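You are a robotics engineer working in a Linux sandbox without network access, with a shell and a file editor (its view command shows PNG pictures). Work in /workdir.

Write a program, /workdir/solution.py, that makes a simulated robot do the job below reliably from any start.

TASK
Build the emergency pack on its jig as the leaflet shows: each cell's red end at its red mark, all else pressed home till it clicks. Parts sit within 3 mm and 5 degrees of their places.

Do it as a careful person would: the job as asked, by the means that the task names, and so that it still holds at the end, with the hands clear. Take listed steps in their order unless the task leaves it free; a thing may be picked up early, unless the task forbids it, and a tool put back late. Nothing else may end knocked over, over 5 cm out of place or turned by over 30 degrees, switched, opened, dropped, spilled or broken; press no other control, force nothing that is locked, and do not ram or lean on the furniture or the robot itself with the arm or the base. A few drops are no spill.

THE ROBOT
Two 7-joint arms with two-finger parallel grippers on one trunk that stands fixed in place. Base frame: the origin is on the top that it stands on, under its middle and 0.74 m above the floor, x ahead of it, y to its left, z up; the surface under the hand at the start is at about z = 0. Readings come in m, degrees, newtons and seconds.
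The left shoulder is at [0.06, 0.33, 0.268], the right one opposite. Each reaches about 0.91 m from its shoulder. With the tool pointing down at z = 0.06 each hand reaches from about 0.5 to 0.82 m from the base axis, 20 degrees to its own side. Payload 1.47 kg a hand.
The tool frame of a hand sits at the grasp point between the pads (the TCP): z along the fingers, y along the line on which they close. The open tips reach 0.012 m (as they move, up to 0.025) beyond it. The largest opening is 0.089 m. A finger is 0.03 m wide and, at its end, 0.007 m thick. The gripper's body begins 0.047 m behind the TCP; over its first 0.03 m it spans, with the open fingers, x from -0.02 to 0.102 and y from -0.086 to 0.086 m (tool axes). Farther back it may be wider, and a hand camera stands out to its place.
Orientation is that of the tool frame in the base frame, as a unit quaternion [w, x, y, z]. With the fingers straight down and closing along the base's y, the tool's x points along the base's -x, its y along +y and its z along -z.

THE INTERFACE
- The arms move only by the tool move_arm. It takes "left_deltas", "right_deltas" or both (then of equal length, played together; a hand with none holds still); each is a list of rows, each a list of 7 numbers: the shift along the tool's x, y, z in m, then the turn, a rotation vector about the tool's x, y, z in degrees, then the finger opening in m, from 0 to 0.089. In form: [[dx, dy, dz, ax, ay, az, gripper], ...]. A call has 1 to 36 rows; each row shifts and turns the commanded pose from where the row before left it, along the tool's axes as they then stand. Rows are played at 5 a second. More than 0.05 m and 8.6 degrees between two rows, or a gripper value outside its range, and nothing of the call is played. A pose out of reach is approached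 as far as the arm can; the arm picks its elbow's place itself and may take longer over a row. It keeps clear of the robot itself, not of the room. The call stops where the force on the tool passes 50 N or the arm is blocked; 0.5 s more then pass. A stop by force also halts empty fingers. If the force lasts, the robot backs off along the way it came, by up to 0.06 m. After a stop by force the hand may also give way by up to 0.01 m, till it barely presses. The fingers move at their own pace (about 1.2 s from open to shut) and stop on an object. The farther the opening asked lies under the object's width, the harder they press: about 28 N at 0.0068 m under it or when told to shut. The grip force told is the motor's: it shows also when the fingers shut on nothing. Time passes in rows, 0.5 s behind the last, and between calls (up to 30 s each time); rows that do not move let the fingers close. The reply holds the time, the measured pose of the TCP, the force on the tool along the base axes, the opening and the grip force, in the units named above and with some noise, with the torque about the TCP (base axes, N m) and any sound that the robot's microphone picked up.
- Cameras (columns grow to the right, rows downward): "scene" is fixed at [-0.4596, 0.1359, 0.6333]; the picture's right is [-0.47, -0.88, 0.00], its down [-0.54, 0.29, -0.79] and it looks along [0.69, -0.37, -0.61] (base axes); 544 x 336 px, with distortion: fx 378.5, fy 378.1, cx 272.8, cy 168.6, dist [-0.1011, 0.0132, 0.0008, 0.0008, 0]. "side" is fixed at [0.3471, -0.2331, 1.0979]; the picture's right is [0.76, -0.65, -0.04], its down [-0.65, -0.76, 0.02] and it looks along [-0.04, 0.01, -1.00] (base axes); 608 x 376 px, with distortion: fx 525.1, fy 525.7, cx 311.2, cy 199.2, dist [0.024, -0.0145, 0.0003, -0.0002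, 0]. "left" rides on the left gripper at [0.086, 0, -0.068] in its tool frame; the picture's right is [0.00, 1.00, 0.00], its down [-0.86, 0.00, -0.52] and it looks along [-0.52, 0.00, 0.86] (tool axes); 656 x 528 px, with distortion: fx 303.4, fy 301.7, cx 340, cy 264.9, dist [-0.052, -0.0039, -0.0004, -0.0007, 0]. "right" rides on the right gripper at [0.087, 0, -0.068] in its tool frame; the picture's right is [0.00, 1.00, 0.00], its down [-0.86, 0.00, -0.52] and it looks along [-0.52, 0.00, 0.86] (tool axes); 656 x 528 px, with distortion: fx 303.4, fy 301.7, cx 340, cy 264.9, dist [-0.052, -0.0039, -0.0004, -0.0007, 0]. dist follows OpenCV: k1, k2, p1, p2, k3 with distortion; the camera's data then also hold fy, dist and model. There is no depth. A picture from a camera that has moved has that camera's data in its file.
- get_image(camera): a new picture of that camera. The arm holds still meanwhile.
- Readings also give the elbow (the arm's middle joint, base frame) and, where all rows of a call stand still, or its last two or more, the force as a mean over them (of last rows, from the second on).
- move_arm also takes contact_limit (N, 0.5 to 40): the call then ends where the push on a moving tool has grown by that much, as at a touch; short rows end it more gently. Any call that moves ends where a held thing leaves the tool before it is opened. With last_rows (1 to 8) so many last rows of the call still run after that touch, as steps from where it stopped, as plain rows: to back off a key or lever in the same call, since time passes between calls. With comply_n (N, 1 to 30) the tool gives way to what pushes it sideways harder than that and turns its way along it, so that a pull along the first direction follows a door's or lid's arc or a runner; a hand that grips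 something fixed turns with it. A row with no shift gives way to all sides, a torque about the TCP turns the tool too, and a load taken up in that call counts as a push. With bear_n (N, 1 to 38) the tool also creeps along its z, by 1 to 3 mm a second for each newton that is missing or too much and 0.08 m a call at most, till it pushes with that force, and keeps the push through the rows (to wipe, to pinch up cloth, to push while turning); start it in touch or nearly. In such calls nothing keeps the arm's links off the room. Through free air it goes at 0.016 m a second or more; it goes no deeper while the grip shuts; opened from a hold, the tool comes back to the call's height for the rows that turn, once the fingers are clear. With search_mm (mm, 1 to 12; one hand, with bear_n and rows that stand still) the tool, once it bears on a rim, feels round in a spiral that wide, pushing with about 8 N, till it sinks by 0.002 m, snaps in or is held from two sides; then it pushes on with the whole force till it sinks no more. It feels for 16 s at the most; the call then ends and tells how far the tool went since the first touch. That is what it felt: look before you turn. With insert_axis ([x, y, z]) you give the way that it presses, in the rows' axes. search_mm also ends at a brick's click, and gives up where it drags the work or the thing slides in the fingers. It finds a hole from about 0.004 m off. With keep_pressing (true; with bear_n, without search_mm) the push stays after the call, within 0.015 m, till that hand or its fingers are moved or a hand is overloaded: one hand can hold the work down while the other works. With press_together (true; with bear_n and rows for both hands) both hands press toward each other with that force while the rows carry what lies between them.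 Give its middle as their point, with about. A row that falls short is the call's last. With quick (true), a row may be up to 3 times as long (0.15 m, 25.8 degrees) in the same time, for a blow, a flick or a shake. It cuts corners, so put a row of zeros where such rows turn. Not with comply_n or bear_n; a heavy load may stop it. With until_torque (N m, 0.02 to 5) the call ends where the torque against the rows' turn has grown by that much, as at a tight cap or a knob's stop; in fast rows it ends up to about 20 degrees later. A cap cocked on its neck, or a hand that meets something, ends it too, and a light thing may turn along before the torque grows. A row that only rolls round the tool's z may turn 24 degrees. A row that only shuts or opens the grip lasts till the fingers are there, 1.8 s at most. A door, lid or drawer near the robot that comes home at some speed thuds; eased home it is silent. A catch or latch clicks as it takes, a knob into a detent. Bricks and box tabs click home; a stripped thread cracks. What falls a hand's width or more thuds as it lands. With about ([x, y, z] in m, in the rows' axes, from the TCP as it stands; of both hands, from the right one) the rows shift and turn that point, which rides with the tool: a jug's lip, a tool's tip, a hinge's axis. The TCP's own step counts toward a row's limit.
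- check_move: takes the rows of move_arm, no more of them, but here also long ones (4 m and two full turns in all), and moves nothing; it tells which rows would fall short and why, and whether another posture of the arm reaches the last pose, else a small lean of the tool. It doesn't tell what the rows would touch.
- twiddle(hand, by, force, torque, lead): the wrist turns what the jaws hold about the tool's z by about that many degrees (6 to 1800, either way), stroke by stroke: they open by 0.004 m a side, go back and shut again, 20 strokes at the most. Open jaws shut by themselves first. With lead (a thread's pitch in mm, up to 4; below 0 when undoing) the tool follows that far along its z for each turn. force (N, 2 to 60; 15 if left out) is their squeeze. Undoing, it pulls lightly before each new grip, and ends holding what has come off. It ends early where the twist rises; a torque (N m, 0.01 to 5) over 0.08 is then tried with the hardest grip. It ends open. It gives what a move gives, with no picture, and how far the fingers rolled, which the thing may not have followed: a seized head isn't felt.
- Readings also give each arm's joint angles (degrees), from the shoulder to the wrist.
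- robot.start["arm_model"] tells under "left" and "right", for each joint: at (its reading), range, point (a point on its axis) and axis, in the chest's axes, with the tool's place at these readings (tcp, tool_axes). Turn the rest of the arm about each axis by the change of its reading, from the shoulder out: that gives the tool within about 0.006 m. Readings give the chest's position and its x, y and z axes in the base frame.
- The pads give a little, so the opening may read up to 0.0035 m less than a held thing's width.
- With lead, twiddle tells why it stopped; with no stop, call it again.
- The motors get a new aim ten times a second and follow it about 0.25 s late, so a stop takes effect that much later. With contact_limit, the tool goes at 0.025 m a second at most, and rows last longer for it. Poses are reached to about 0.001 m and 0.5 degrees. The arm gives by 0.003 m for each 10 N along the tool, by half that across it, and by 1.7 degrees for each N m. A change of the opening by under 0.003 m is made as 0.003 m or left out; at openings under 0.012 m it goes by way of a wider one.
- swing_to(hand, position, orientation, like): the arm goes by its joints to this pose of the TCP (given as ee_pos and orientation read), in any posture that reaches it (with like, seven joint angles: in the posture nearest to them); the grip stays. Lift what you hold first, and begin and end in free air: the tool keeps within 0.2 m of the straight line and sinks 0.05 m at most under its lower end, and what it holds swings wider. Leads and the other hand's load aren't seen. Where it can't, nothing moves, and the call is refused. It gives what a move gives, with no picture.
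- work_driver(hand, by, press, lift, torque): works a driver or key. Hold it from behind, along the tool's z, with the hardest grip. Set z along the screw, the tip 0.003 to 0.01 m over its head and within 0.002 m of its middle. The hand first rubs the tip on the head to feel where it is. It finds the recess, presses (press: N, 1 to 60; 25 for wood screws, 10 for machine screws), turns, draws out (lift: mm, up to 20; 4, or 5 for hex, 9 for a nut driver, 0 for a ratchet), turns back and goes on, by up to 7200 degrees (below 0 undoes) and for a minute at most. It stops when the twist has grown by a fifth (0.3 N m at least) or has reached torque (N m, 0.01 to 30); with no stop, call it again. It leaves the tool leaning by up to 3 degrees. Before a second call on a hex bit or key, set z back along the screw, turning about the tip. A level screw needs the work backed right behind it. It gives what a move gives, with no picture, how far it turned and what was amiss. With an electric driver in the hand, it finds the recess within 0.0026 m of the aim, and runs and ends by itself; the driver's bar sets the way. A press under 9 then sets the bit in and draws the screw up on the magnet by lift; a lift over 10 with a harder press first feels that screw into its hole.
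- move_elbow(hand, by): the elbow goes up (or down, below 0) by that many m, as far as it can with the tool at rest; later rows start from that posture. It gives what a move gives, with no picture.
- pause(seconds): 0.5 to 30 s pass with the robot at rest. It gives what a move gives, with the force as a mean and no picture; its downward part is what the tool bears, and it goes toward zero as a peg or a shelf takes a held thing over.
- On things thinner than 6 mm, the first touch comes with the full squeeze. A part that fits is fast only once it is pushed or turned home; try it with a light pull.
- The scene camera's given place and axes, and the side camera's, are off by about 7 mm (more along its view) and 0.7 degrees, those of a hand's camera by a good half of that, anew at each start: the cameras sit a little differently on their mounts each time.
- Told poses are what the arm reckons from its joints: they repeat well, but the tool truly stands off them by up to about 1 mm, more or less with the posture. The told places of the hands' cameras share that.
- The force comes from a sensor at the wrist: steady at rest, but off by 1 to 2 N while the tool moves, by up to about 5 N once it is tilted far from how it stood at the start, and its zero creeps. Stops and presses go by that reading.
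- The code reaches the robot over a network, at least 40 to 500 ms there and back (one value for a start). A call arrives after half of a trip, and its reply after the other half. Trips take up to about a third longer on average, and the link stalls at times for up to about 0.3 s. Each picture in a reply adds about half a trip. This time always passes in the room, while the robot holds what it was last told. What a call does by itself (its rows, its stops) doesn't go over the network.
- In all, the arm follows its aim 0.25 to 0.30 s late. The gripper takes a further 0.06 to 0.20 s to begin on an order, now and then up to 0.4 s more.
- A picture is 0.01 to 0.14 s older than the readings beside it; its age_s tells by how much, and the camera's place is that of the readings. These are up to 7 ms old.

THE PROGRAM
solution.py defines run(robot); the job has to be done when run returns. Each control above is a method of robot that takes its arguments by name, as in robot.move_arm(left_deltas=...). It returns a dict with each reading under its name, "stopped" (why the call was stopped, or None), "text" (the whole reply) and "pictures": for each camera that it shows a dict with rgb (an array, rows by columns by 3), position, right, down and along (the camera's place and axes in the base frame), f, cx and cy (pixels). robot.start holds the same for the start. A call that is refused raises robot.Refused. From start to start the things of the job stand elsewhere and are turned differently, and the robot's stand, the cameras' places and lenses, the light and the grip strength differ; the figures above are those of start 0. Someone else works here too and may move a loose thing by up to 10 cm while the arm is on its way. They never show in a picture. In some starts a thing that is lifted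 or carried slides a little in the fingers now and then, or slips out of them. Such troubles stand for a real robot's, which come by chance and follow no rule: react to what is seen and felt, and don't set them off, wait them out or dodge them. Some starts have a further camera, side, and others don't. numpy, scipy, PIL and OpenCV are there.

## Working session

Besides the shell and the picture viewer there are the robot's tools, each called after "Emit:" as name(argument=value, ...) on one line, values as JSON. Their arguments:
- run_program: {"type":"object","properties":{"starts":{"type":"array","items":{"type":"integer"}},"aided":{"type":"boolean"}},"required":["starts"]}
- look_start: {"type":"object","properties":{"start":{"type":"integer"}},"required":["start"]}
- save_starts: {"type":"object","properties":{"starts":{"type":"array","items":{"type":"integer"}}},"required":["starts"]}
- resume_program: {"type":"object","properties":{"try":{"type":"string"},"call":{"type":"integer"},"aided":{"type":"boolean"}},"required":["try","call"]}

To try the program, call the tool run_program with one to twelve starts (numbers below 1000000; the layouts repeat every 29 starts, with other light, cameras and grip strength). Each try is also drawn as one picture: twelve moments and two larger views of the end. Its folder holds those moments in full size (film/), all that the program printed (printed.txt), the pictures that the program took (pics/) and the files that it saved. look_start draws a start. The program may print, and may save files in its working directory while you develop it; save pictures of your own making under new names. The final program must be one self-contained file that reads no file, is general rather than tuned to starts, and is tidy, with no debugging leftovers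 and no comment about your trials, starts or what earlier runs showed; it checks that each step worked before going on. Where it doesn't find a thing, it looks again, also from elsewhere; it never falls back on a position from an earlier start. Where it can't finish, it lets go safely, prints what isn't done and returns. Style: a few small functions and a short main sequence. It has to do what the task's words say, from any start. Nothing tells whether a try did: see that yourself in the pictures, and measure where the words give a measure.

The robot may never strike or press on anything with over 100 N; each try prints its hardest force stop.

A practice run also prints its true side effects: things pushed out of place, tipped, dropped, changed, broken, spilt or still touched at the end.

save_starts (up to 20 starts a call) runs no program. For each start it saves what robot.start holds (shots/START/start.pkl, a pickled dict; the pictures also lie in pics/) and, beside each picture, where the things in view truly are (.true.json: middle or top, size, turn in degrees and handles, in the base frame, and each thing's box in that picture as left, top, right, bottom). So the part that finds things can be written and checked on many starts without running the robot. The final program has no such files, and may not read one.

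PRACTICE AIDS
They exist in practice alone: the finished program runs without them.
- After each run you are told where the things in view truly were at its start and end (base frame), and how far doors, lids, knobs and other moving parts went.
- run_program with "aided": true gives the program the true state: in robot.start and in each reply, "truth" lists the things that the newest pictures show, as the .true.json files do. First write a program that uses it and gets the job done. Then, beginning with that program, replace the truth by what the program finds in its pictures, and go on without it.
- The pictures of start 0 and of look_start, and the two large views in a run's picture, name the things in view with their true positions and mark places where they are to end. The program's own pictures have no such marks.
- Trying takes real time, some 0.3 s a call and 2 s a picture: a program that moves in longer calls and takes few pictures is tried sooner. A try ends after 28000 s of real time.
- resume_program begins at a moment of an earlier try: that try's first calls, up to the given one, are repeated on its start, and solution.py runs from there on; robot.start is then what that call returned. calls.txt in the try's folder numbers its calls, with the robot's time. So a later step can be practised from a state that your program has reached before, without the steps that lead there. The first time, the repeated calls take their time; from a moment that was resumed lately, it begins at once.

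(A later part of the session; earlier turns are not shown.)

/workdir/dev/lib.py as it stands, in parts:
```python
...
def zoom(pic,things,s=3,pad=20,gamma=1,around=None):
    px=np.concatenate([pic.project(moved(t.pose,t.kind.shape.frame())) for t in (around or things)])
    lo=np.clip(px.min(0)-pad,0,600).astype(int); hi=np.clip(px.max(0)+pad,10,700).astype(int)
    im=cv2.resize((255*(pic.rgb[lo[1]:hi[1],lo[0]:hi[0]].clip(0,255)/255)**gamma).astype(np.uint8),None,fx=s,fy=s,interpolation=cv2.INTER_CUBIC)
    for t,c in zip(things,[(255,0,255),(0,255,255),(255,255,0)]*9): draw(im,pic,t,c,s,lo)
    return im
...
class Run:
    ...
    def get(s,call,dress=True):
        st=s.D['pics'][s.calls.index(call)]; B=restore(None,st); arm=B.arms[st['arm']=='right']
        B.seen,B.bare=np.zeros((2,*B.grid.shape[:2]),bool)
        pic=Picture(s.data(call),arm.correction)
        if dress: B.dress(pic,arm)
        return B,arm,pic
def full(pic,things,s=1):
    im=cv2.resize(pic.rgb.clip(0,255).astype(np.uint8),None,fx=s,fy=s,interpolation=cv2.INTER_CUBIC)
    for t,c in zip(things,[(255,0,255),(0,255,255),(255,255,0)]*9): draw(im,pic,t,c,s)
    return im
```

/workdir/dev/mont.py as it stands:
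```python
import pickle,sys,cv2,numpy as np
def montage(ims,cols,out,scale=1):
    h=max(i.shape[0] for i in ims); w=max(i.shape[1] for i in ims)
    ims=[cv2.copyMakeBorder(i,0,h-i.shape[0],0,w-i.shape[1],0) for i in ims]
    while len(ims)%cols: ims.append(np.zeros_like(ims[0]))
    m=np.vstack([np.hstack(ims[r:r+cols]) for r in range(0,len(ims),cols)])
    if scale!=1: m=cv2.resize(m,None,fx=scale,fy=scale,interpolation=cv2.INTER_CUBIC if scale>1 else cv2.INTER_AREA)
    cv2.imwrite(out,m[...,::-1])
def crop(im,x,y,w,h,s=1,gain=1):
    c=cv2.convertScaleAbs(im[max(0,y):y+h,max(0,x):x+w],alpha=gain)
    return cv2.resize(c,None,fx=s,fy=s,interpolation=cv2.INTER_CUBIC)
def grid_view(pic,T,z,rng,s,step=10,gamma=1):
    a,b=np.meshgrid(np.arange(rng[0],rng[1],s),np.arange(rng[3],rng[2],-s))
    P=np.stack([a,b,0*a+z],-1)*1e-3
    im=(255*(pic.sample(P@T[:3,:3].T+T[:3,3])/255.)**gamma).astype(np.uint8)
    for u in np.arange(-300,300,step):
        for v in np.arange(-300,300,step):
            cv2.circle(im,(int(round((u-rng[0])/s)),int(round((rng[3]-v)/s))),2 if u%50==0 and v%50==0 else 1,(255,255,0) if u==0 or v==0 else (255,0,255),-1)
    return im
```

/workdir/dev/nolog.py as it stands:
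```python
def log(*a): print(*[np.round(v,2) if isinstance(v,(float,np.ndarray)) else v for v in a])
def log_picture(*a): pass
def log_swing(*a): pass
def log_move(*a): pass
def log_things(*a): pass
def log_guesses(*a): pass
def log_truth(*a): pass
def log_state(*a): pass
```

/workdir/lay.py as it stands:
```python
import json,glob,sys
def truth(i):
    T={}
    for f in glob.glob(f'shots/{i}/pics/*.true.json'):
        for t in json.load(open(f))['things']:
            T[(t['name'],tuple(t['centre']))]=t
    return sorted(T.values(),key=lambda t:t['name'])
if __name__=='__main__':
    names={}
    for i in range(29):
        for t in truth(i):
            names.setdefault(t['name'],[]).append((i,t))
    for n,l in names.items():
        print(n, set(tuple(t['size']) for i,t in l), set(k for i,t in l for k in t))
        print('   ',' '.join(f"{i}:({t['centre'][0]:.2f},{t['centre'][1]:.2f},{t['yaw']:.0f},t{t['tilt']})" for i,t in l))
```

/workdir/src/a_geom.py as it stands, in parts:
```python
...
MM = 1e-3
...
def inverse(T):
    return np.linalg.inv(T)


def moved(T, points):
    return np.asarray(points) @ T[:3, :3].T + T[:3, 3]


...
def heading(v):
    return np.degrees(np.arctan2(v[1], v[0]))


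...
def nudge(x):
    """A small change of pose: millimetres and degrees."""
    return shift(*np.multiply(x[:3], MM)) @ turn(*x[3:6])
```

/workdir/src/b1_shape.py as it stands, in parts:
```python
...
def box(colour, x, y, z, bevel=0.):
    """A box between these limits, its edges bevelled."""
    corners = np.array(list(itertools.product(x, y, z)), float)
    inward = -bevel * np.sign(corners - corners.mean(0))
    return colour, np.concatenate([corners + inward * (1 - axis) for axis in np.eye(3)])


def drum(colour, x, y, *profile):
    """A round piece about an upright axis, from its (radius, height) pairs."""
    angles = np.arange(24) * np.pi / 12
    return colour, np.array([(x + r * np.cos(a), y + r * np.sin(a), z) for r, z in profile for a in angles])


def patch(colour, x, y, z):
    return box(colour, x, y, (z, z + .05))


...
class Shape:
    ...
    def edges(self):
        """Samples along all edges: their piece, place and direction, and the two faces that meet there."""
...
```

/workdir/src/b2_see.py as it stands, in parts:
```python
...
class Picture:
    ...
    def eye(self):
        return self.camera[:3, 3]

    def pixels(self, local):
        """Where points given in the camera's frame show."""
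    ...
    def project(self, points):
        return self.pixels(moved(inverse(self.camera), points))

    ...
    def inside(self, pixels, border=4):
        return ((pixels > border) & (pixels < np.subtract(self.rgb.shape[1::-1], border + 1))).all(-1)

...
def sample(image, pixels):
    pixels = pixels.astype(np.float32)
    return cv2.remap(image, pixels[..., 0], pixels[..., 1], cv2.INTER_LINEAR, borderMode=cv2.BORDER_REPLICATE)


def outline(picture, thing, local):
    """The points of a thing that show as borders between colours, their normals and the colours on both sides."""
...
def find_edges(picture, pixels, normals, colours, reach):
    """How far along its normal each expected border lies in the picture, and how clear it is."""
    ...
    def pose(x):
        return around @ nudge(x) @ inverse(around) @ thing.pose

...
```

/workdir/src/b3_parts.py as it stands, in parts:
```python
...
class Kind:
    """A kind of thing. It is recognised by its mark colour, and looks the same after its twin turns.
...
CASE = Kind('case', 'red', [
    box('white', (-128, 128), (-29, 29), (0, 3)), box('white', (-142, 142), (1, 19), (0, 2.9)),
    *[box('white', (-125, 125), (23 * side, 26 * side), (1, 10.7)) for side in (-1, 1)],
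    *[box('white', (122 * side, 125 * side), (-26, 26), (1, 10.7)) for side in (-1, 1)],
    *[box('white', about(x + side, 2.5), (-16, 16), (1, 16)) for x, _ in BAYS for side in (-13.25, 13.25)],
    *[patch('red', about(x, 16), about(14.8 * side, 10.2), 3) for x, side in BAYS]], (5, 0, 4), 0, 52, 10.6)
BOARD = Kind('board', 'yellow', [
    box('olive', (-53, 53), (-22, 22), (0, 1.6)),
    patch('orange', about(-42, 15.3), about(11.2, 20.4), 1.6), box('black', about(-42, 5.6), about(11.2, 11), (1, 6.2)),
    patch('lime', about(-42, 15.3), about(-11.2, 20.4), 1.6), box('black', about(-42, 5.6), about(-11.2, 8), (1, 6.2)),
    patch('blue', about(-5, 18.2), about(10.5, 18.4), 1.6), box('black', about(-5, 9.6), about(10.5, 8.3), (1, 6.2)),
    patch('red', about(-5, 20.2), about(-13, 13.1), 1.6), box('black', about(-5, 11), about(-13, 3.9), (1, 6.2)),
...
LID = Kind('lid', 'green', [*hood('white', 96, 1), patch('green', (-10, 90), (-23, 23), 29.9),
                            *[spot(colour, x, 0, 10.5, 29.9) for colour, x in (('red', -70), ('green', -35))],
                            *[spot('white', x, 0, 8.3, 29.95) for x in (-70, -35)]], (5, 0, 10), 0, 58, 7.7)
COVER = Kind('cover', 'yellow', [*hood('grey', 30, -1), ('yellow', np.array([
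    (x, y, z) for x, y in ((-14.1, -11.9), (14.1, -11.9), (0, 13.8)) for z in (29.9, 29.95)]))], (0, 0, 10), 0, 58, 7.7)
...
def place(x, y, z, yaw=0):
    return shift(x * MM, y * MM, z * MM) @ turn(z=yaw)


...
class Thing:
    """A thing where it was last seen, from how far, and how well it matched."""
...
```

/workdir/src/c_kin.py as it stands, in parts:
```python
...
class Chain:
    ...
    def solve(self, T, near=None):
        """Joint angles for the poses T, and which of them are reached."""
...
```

View /workdir/view/a.png

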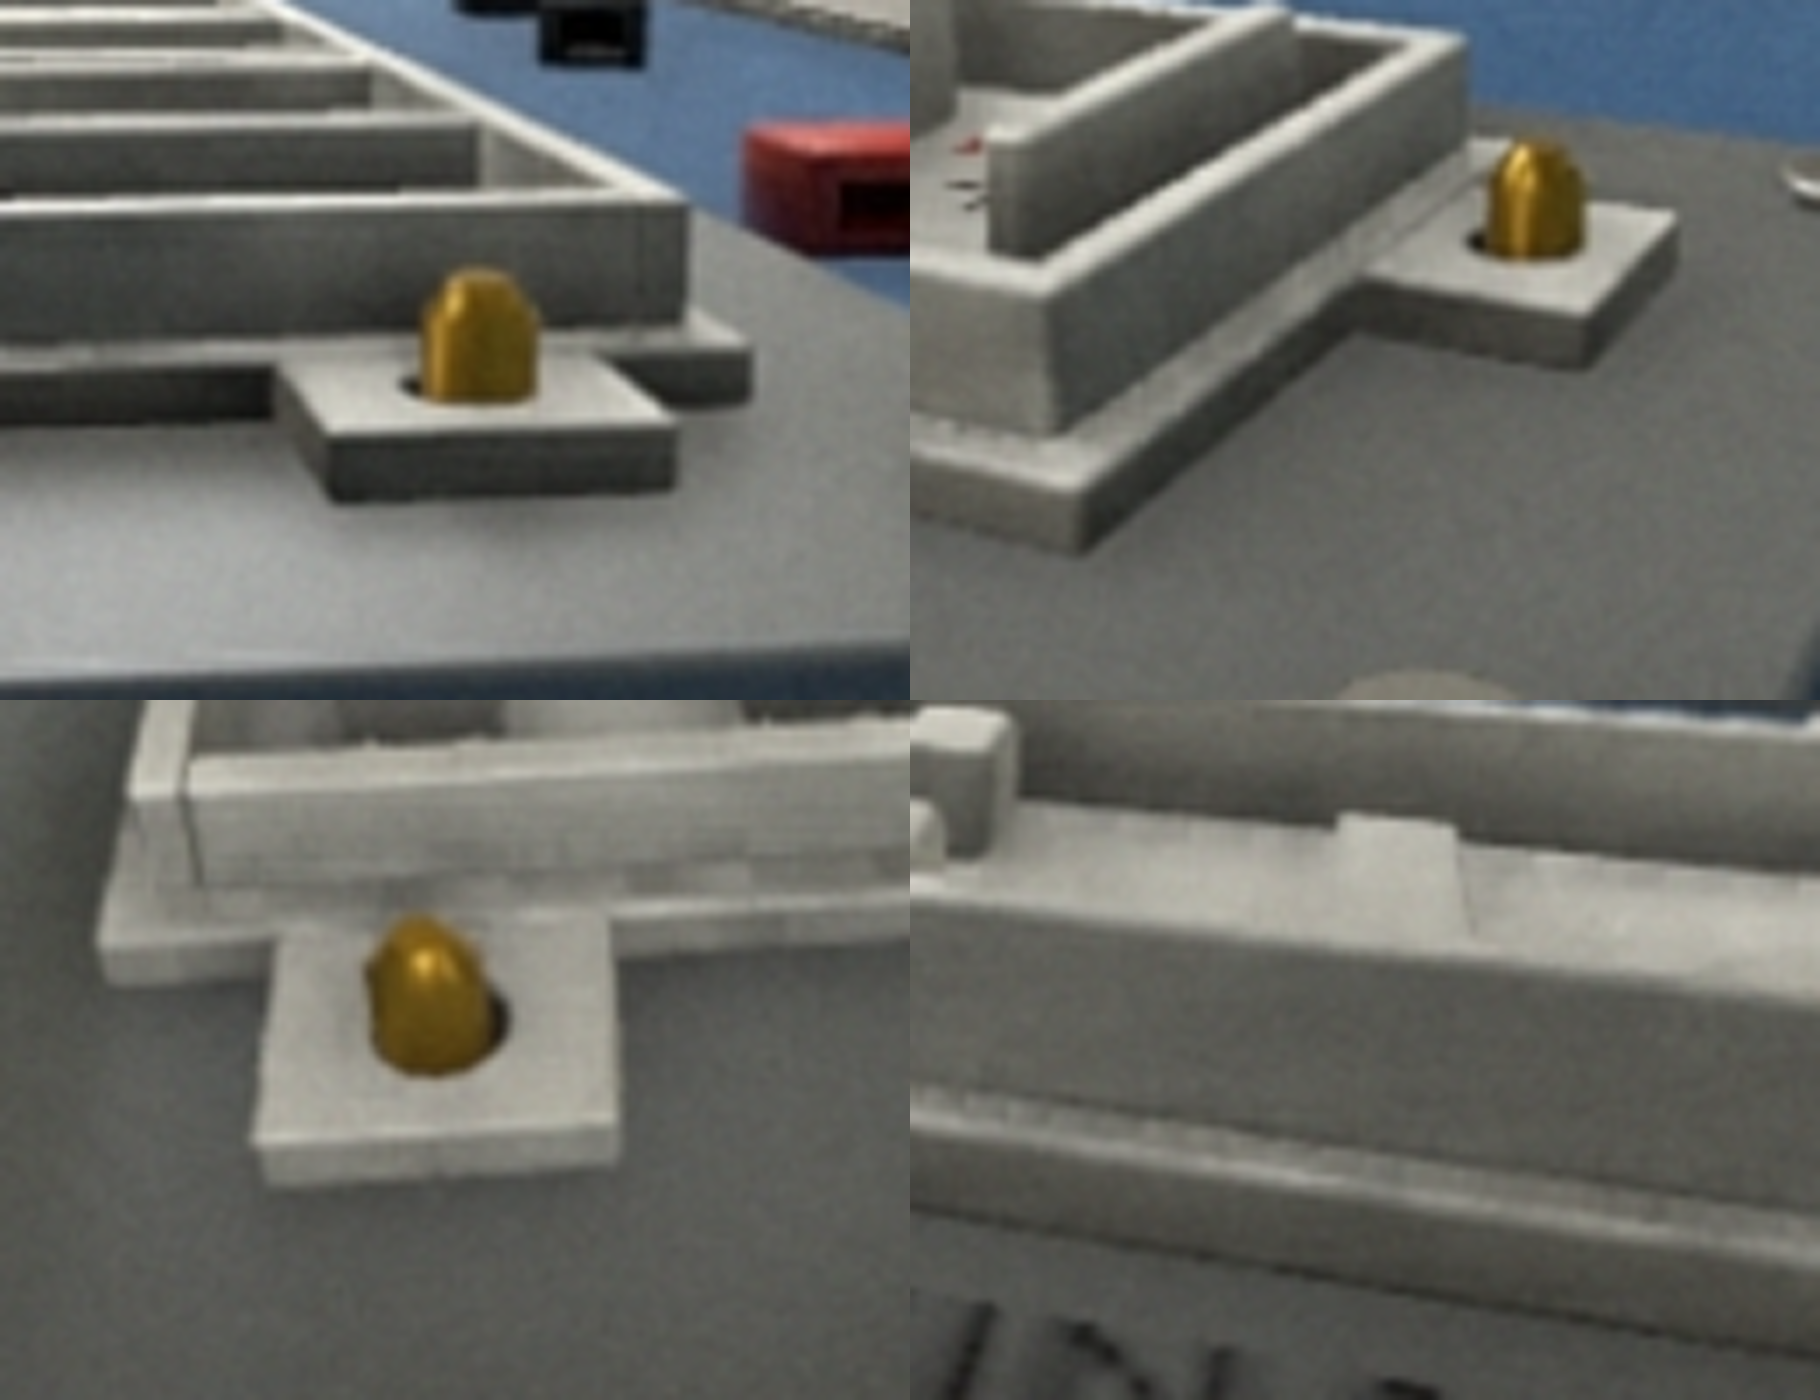

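```bash
cd /workdir; cat > dev/refit.py <<'E'
from lib import *
def refit(views,make,p0,names,sig,ncam=1,nposes=1,reaches=(6,3,2,2),show=None):
    """views: (picture, cam index, [(key, base pose fn)]) ; make(p)->{key:Kind}"""
def fitdims(pics,cams,make,p0,sig,poses,psig,csig=(4,4,4,.5,.5,.5),reaches=(6,3,2,2)):
    """make(p)-> list of Kinds ; poses: list of poses (one per kind), each with psig[k] (6); pics with told+correction"""
    p0=np.array(p0,float); n=len(p0); K=len(poses); nc=max(cams)+1
    S=np.r_[sig,np.concatenate(psig),np.tile(csig,nc)]; x=np.zeros(len(S)); free=np.flatnonzero(S)
    base=[p.camera.copy() for p in pics]
    def state(x): return [poses[k]@nudge(x[n+6*k:]) for k in range(K)],[base[i]@nudge(x[n+6*K+6*c:]) for i,c in enumerate(cams)]
    for reach in reaches:
        kinds=make(p0+x[:n]); P,C=state(x); things=[Thing(k,T) for k,T in zip(kinds,P)]
        dk=[make(p0+x[:n]+.05*np.eye(n)[j]) for j in range(n)]
        obs=[]
        for i,pic in enumerate(pics):
            pic.camera=C[i]; pic.scene=[t for t in pic.scene if t.kind.name not in [k.name for k in kinds]]+things
            for k,t in enumerate(things):
                L=inverse(C[i])@t.pose; pts,nr,col=outline(pic,t,L)
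                if not len(pts): continue
                px=pic.pixels(moved(L,pts)); off,w=find_edges(pic,px,nr,col,reach)
                from scipy.spatial import cKDTree
                D=np.zeros((n,len(pts),3))
                for j in range(n):
                    e=dk[j][k].shape.edges[1]; d=e[cKDTree(e).query(pts)[1]]-pts; d[np.linalg.norm(d,axis=1)>.2e-3]=0; D[j]=d/.05
                obs.append((i,k,pts,nr,(px*nr).sum(1)+off,w,D))
        x0=x.copy(); W=np.concatenate([o[5] for o in obs])
        def res(x):
            P,C=state(x)
            return np.concatenate([(pics[i].pixels(moved(inverse(C[i])@P[k],pts+np.tensordot(x[:n]-x0[:n],D,1)))*nr).sum(1)-f for i,k,pts,nr,f,w,D in obs])
        e=res(x); J=np.stack([(res(x+.01*np.eye(len(x))[j])-e)/.01 for j in free],1); dx=np.zeros(len(free)); pr=1/S[free]**2
        for width in np.geomspace(reach,max(.5,reach/5),6):
            w=W/(1+((e+J@dx)/width)**2)**2; H=(J.T*w)@J+np.diag(pr); dx=-np.linalg.solve(H,(J.T*w)@e+pr*x[free])
        x[free]+=dx
    sup=np.mean((W>.1)/(1+(e+J@dx)**4)); P,C=state(x)
    for pic,c in zip(pics,C): pic.camera=c
    return p0+x[:n],x[n:n+6*K].reshape(-1,6),x[n+6*K:].reshape(-1,6),sup,[Thing(k,T) for k,T in zip(make(p0+x[:n]),P)]
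E
./r <<'E'
from refit import *
np.set_printoptions(suppress=True,precision=2,linewidth=150)
R=Run(10); R2=Run(13)
def mk(p):
    return [Kind('jig','grey',[patch('grey',(-p[0],p[0]),(-p[1],p[1]),p[2]),*[drum('yellow', x, p[4], (p[5], p[2]), (p[5], p[6]), (1.2, p[7])) for x in (-p[3],p[3])]])]
B=R.get(52)[0]
for name,cs,cs2 in (('left',[7,11,13,15,17],[]),('right',[21,23,25,27,29],[]),('right',[21,23,25,27,29],[93,96,102,104,106,109,82])):
    pics=[R.get(c)[2] for c in cs]+[R2.get(c)[2] for c in cs2]
    for p in pics: p.camera=p.told@B.arms[name=='right'].correction
    p,ps,cam,sup,th=fitdims(pics,[0]*len(pics),mk,[160,50,8,135,10,2.75,15.3,18.6],[2]*8,[B.jig.pose],[(3,3,0,0,0,1)])
    print(name,p,ps,cam,sup)
montage([full(p,th) for p in pics[5:9]],2,'view/a.png',1.4)
E
```

```text
left [159.31  49.33   5.89 135.18  10.14   2.8   13.94  17.15] [[-0.18  0.22  0.    0.    0.   -0.08]] [[ 0.71 -1.68  2.09  0.01 -0.2  -0.02]] 0.9195568030700617
right [159.38  49.32   5.61 135.27  10.09   2.8   13.94  16.7 ] [[-0.16 -0.07  0.    0.    0.    0.01]] [[ 0.38 -2.4   2.28 -0.11 -0.12 -0.04]] 0.9289803575704177
right [160.23  49.61   6.44 135.65  10.34   2.8   14.66  17.7 ] [[-0.17  0.04  0.    0.    0.    0.04]] [[ 0.36 -1.73  1.22 -0.12 -0.14 -0.04]] 0.818842029123373
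```

View /workdir/view/a.png

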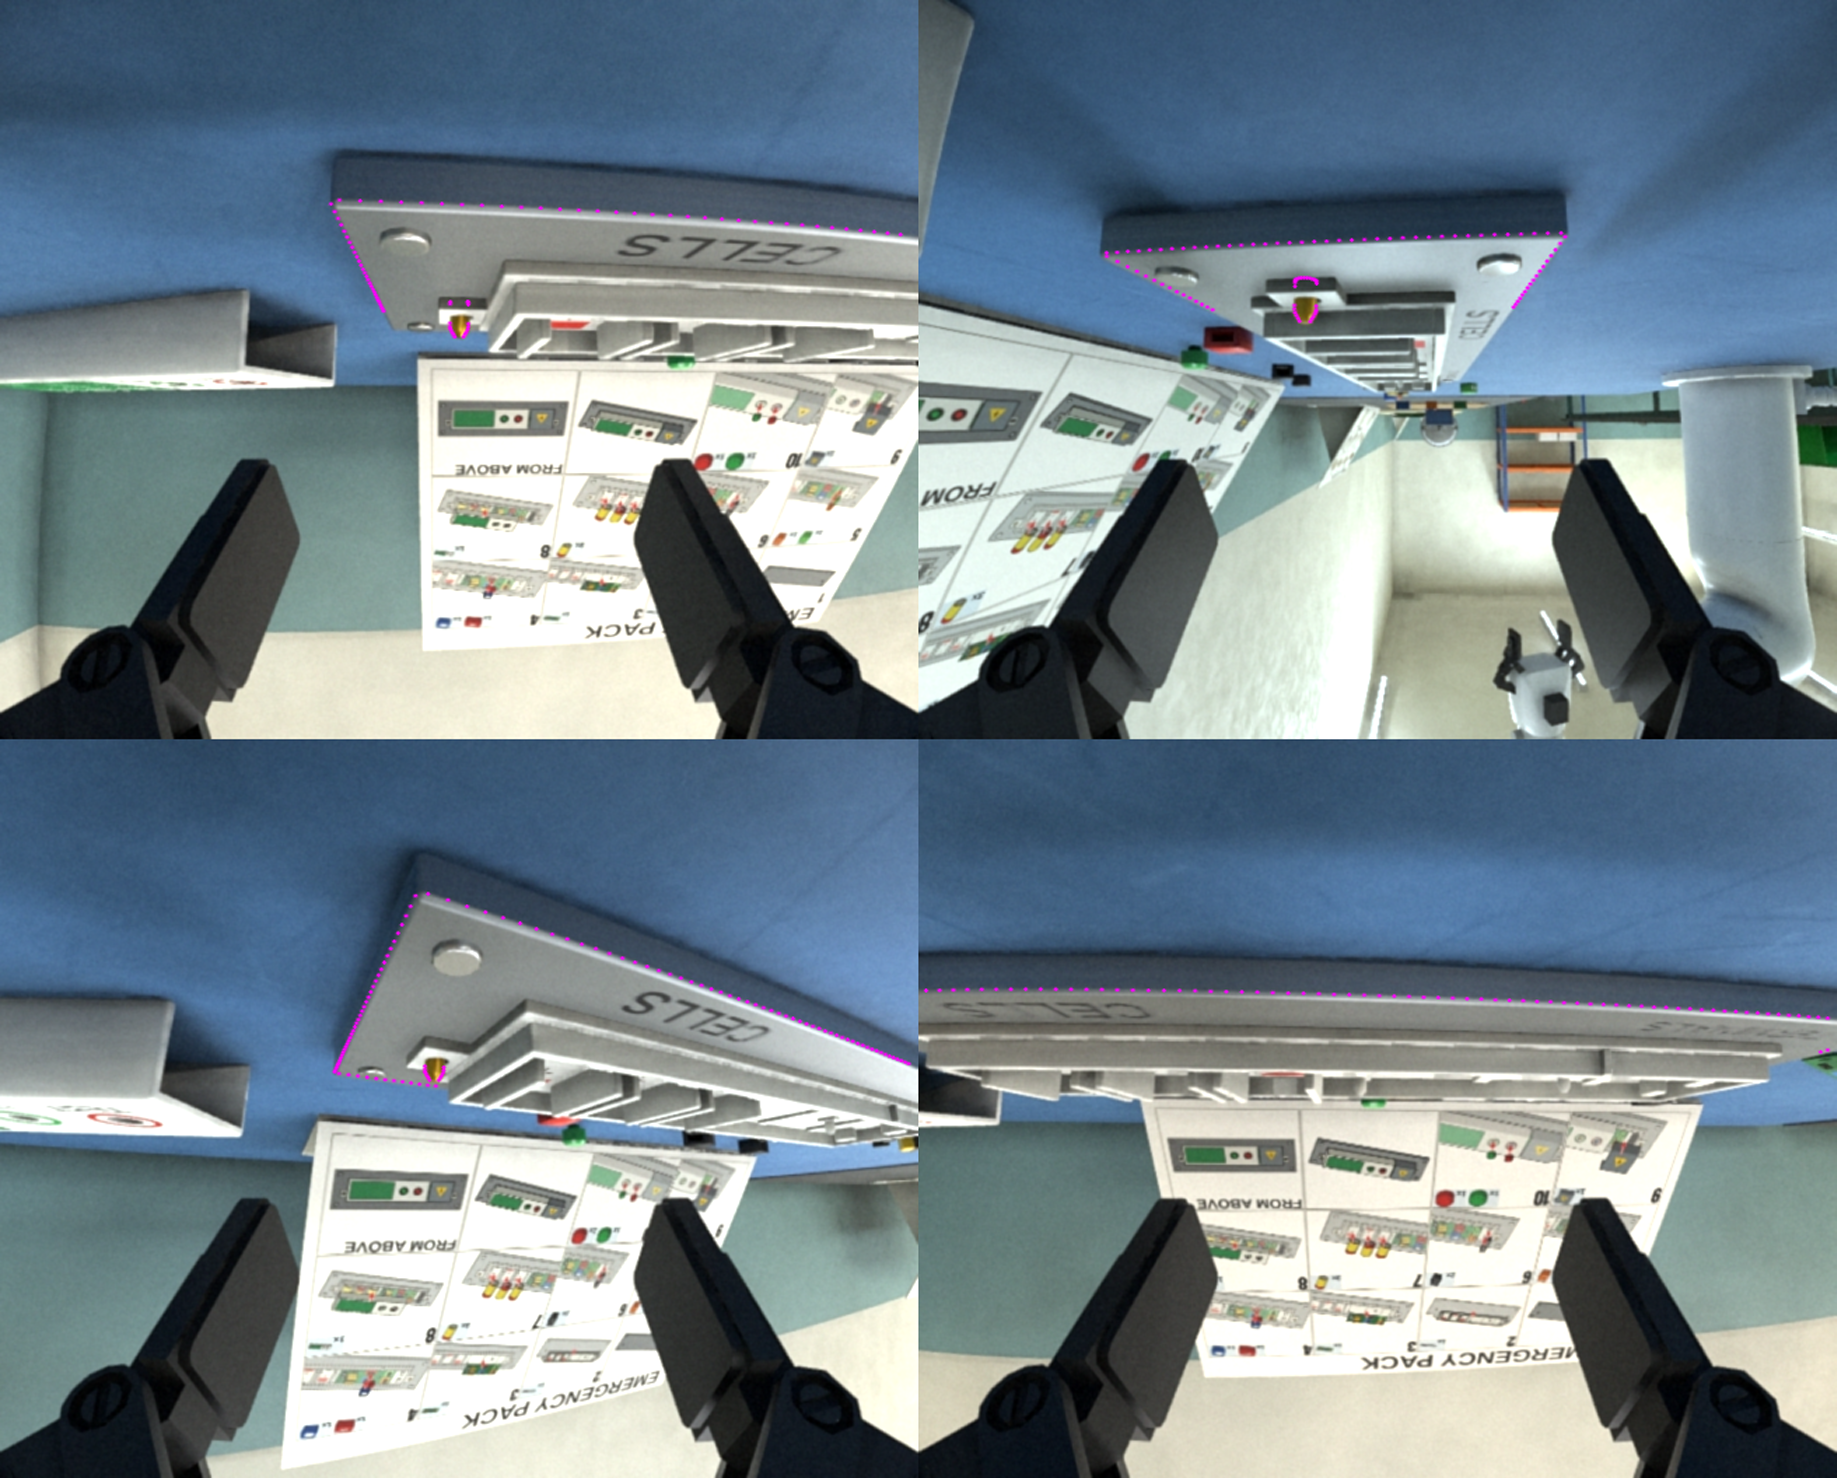

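```bash
cd /workdir; ./r <<'E'
from refit import *
np.set_printoptions(suppress=True,precision=2,linewidth=150)
R=Run(10); R2=Run(13)
B=R.get(52)[0]
J=Kind('jig','grey',[patch('grey',(-160,160),(-50,50),8)])
# case on the jig relative to the jig's top edge
pics=[R2.get(c)[2] for c in [93,96,102,104,106,109,82]]
for p in pics: p.scene=[]
p,ps,cam,sup,th=fitdims(pics,list(range(len(pics))),lambda p:[J,CASE],[0],[0],[B.jig.pose,B.jig.pose@place(0,0,8)],[(0,)*6,(1,1,3,.2,.2,.3)],csig=(2,2,2,.3,.3,.3))
print(ps,sup); print(cam)
ims=[]
for pic in pics[1:3]:
    im=zoom(pic,th,5,around=[Thing(Kind('a','grey',[box('grey',(120,160),(-50,50),(0,20))]),B.jig.pose)],pad=5); ims.append(im)
    # side height
for pic in pics[:4]:
    for (x,y) in ((160,0),(160,30),(120,-50),(0,-50)):
        zs=np.arange(-8,12,.1); P=moved(B.jig.pose,np.c_[0*zs+x,0*zs+y,zs]*MM); px=pic.project(P)
        if pic.inside(px).all() and (moved(inverse(B.jig.pose),pic.eye)[0]>.17 if x==160 else moved(inverse(B.jig.pose),pic.eye)[1]<-.06):
            v=sample(pic.rgb,px[None])[0]; g=np.linalg.norm(np.gradient(cv2.GaussianBlur(v,(1,0),0,sigmaY=3),axis=0),axis=1)
            print((x,y),'top',zs[100+g[100:].argmax()].round(1),'bottom',zs[g[:110].argmax()].round(1))
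montage(ims,1,'view/a.png')
# loose things
for c,k in ((58,CASE),(52,CASE),(88,BOARD),(83,BOARD)):
    b,arm,pic=R.get(c); t=[t for t in b.loose if t.kind is k][0]
    p,ps,cam,sup,th=fitdims([pic],[0],lambda p:[k],[0],[0],[t.pose],[(3,3,5,0,0,2)],csig=(0,)*6); print(c,k.name,arm.name,ps,sup)
E
```

```text
[[ 0.    0.    0.    0.    0.    0.  ]
 [-0.51 -0.72  1.33  0.42  0.03  0.06]] 0.6886400757324755
[[ 0.53 -0.01  1.14  0.25 -0.17 -0.08]
 [ 0.71 -0.04  2.16  0.08 -0.04  0.11]
 [ 0.81  0.27  0.5   0.29 -0.15 -0.05]
 [ 0.82 -0.71  0.14 -0.37 -0.23 -0.25]
 [-0.37 -0.67  2.4  -0.04  0.22  0.13]
 [-0.67 -0.72  0.79 -0.34  0.07  0.21]
 [-0.18 -1.26  1.43 -0.34  0.15 -0.2 ]]
(120, -50) top 8.0 bottom -1.3
(160, 0) top 8.8 bottom -0.8
(160, 30) top 8.3 bottom -2.1
(160, 0) top 10.3 bottom 2.4
(160, 30) top 9.4 bottom -1.5
(120, -50) top 8.2 bottom -2.3
(0, -50) top 8.1 bottom -2.2
(0, -50) top 8.2 bottom -1.7
58 case right [[ 0.67 -0.5   0.62  0.    0.    0.08]] 0.9132013575465365
52 case left [[-2.43 -2.1   0.76  0.    0.   -0.28]] 0.855621280904181
88 board left [[ 0.55 -0.89  0.8   0.    0.   -0.17]] 0.8161617743842328
83 board right [[-0.13 -0.16  1.7   0.    0.   -0.5 ]] 0.7753785338928183
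```

View /workdir/view/a.png

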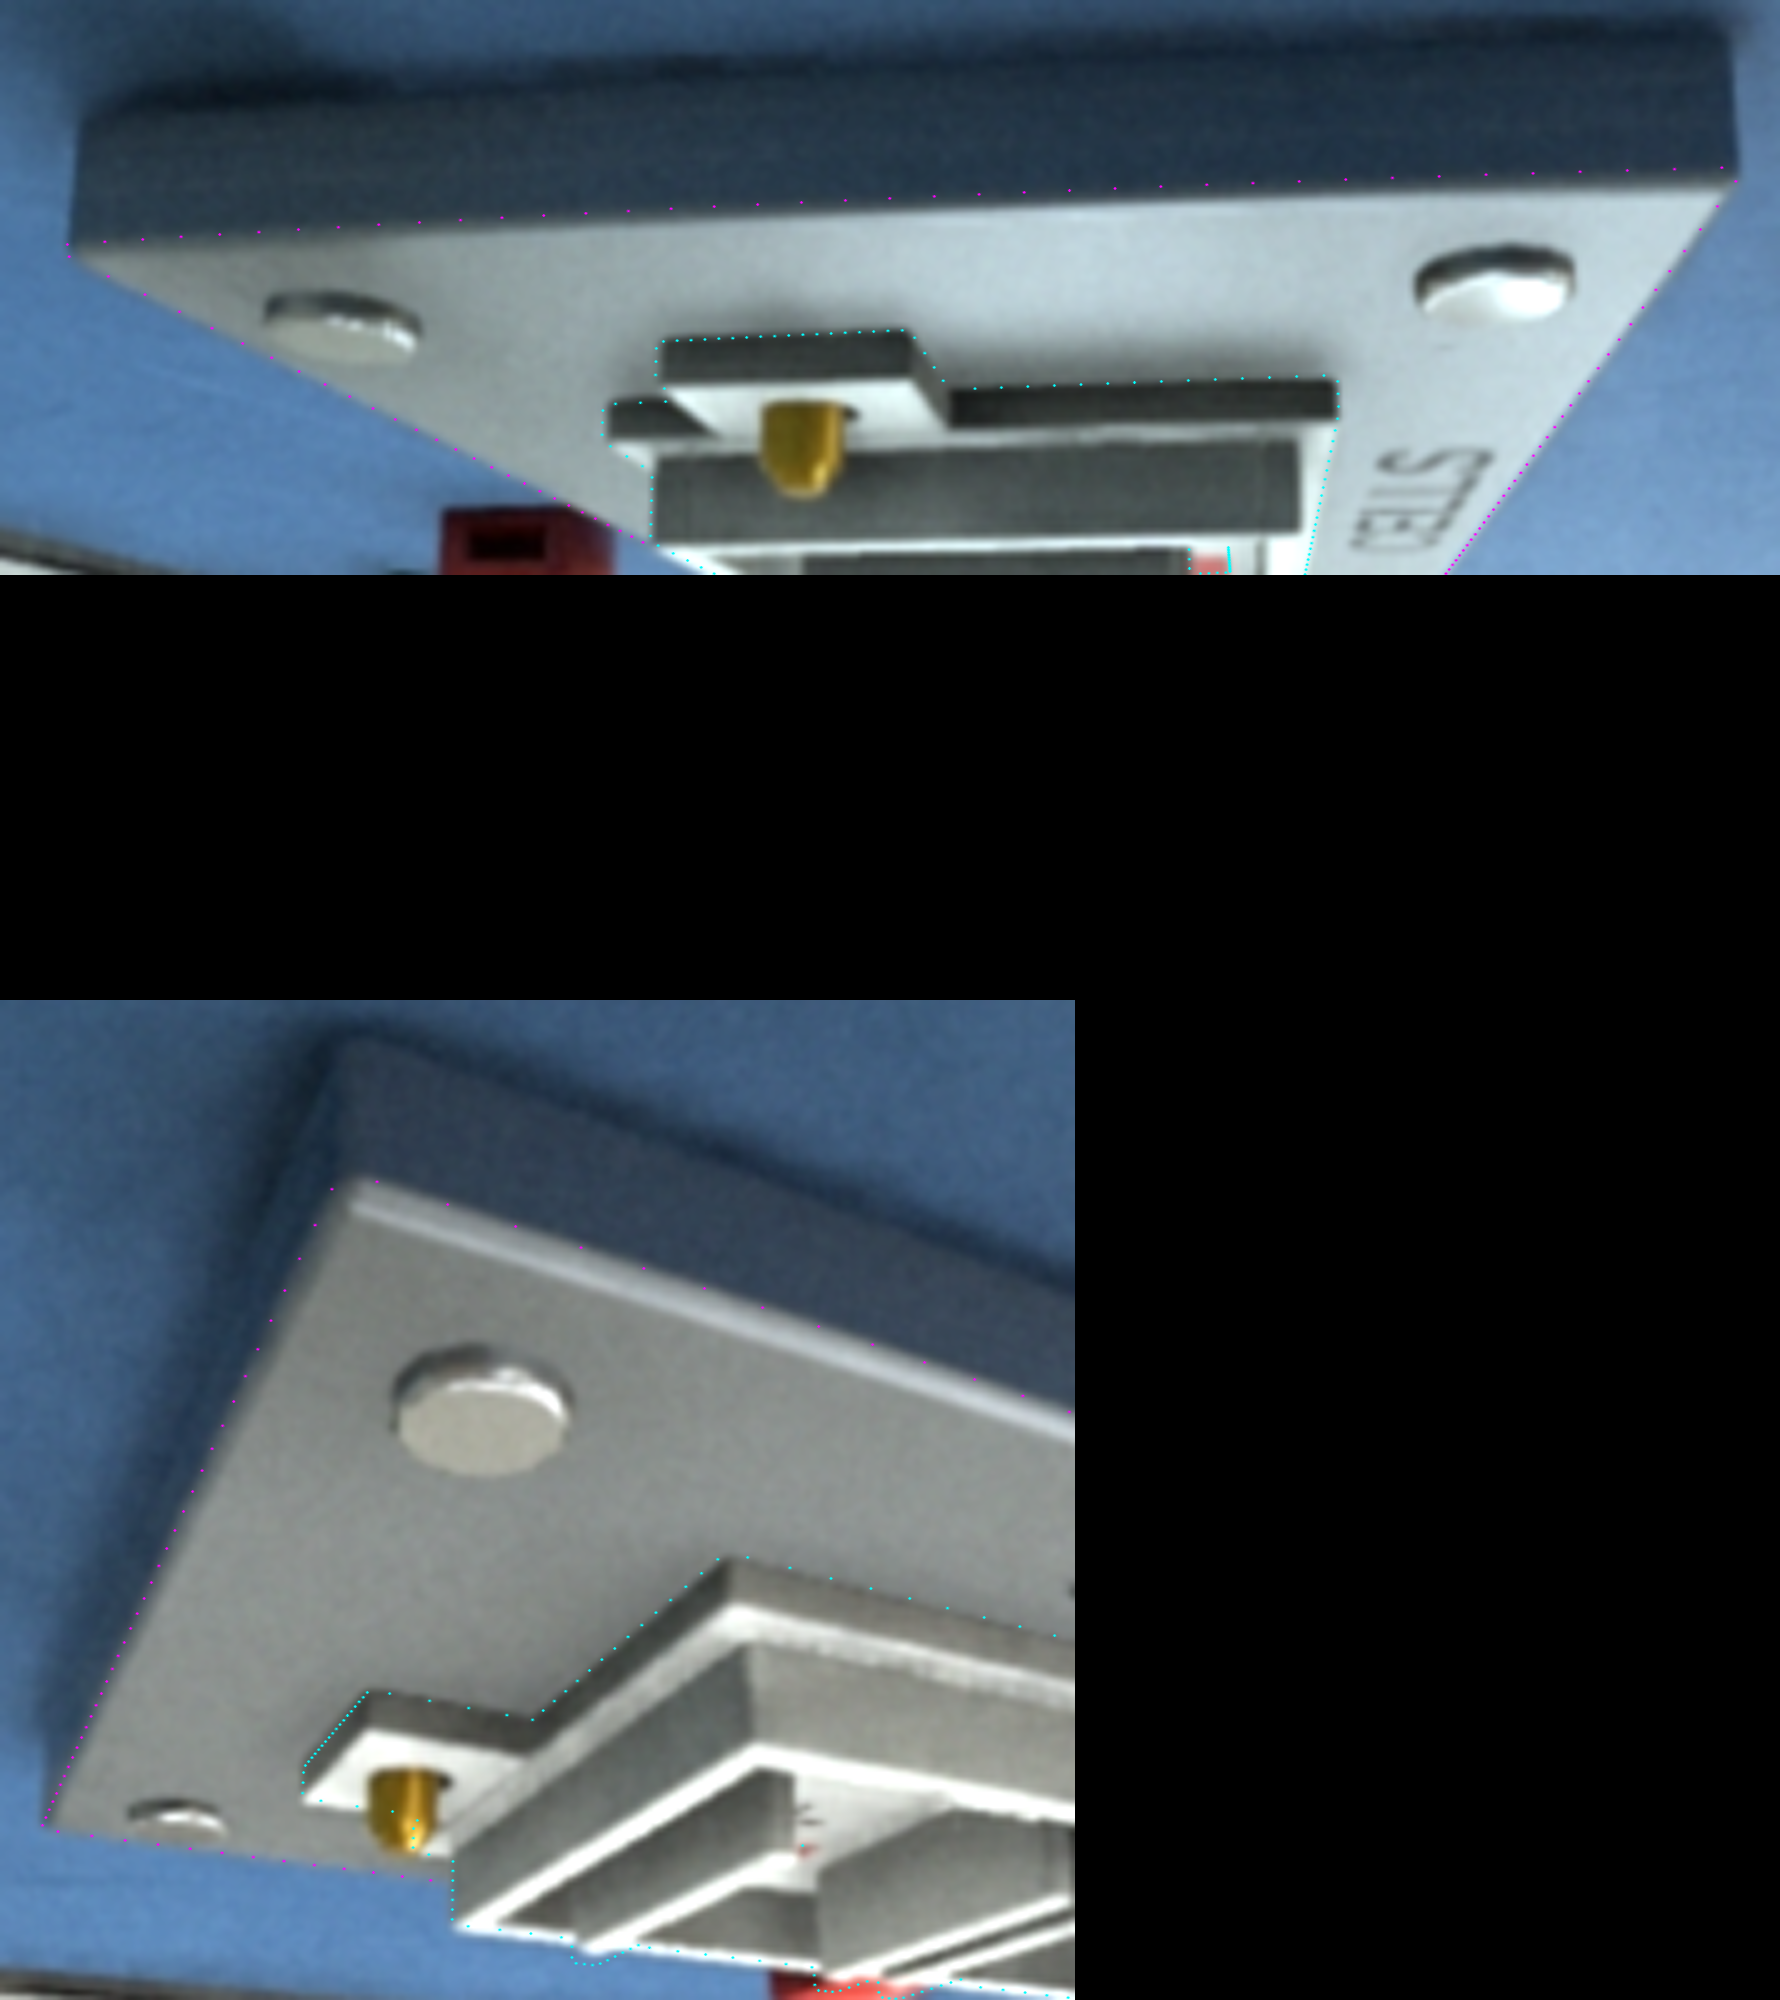

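```bash
cd /workdir; ./r <<'E'
from refit import *
np.set_printoptions(suppress=True,precision=2,linewidth=150)
R=Run(10)
B=R.get(58)[0]
th=[[t for t in B.loose if t.kind is k][0] for k in (CASE,BOARD,LID,COVER)]
def mk(p):
    return [Kind('jig','grey',[patch('grey',(-p[0],p[0]),(-p[1],p[1]),p[2]),*[drum('yellow', x, 10, (p[4], 10), (p[4], p[5]), (1.2, p[6])) for x in (-p[3],p[3])]]),CASE,BOARD,LID,COVER]
cs=[7,11,13,15,17,21,23,25,27,29,31,34,38,41,45,50,52,58]
G=[R.get(c) for c in cs]; pics=[g[2] for g in G]; cams=[int(g[1].name=='right') for g in G]
for p,c in zip(pics,cams): p.camera=p.told@B.arms[c].correction
p,ps,cam,sup,T=fitdims(pics,cams,mk,[159.5,49.5,8,135,2.75,15.3,18.6],[2]*7,[B.jig.pose]+[t.pose for t in th],[(3,3,0,0,0,1)]*5,reaches=(8,4,2,2))
print(p,sup); print(ps); print(cam)
for t in T[1:]: print(t.kind.name,t.middle*1e3,heading(t.pose[:,0]))
print(T[0].pose[:3,3],heading(T[0].pose[:,0]))
E
```

```text
[159.51  49.52   8.67 135.14   2.95  16.22  19.42] 0.7163263606504819
[[-0.17  0.13  0.    0.    0.    0.09]
 [-0.45 -0.2   0.    0.    0.    0.15]
 [ 0.76 -1.23  0.    0.    0.   -0.51]
 [-1.42 -0.4   0.    0.    0.   -0.01]
 [-0.58 -1.61  0.    0.    0.    0.15]]
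[[ 0.39  0.34  0.92 -0.07 -0.08 -0.15]
 [-0.36 -0.04  1.46 -0.19  0.04 -0.07]]
case [228.17 218.98   8.  ] 64.10259348528336
board [415.63 363.49   9.4 ] -122.65802937060654
lid [ 425.09 -186.07   15.  ] -75.95715974145347
cover [ 383.18 -341.24   14.97] -138.78910729044554
[0.37 0.11 0.  ] -95.26460396507966
```

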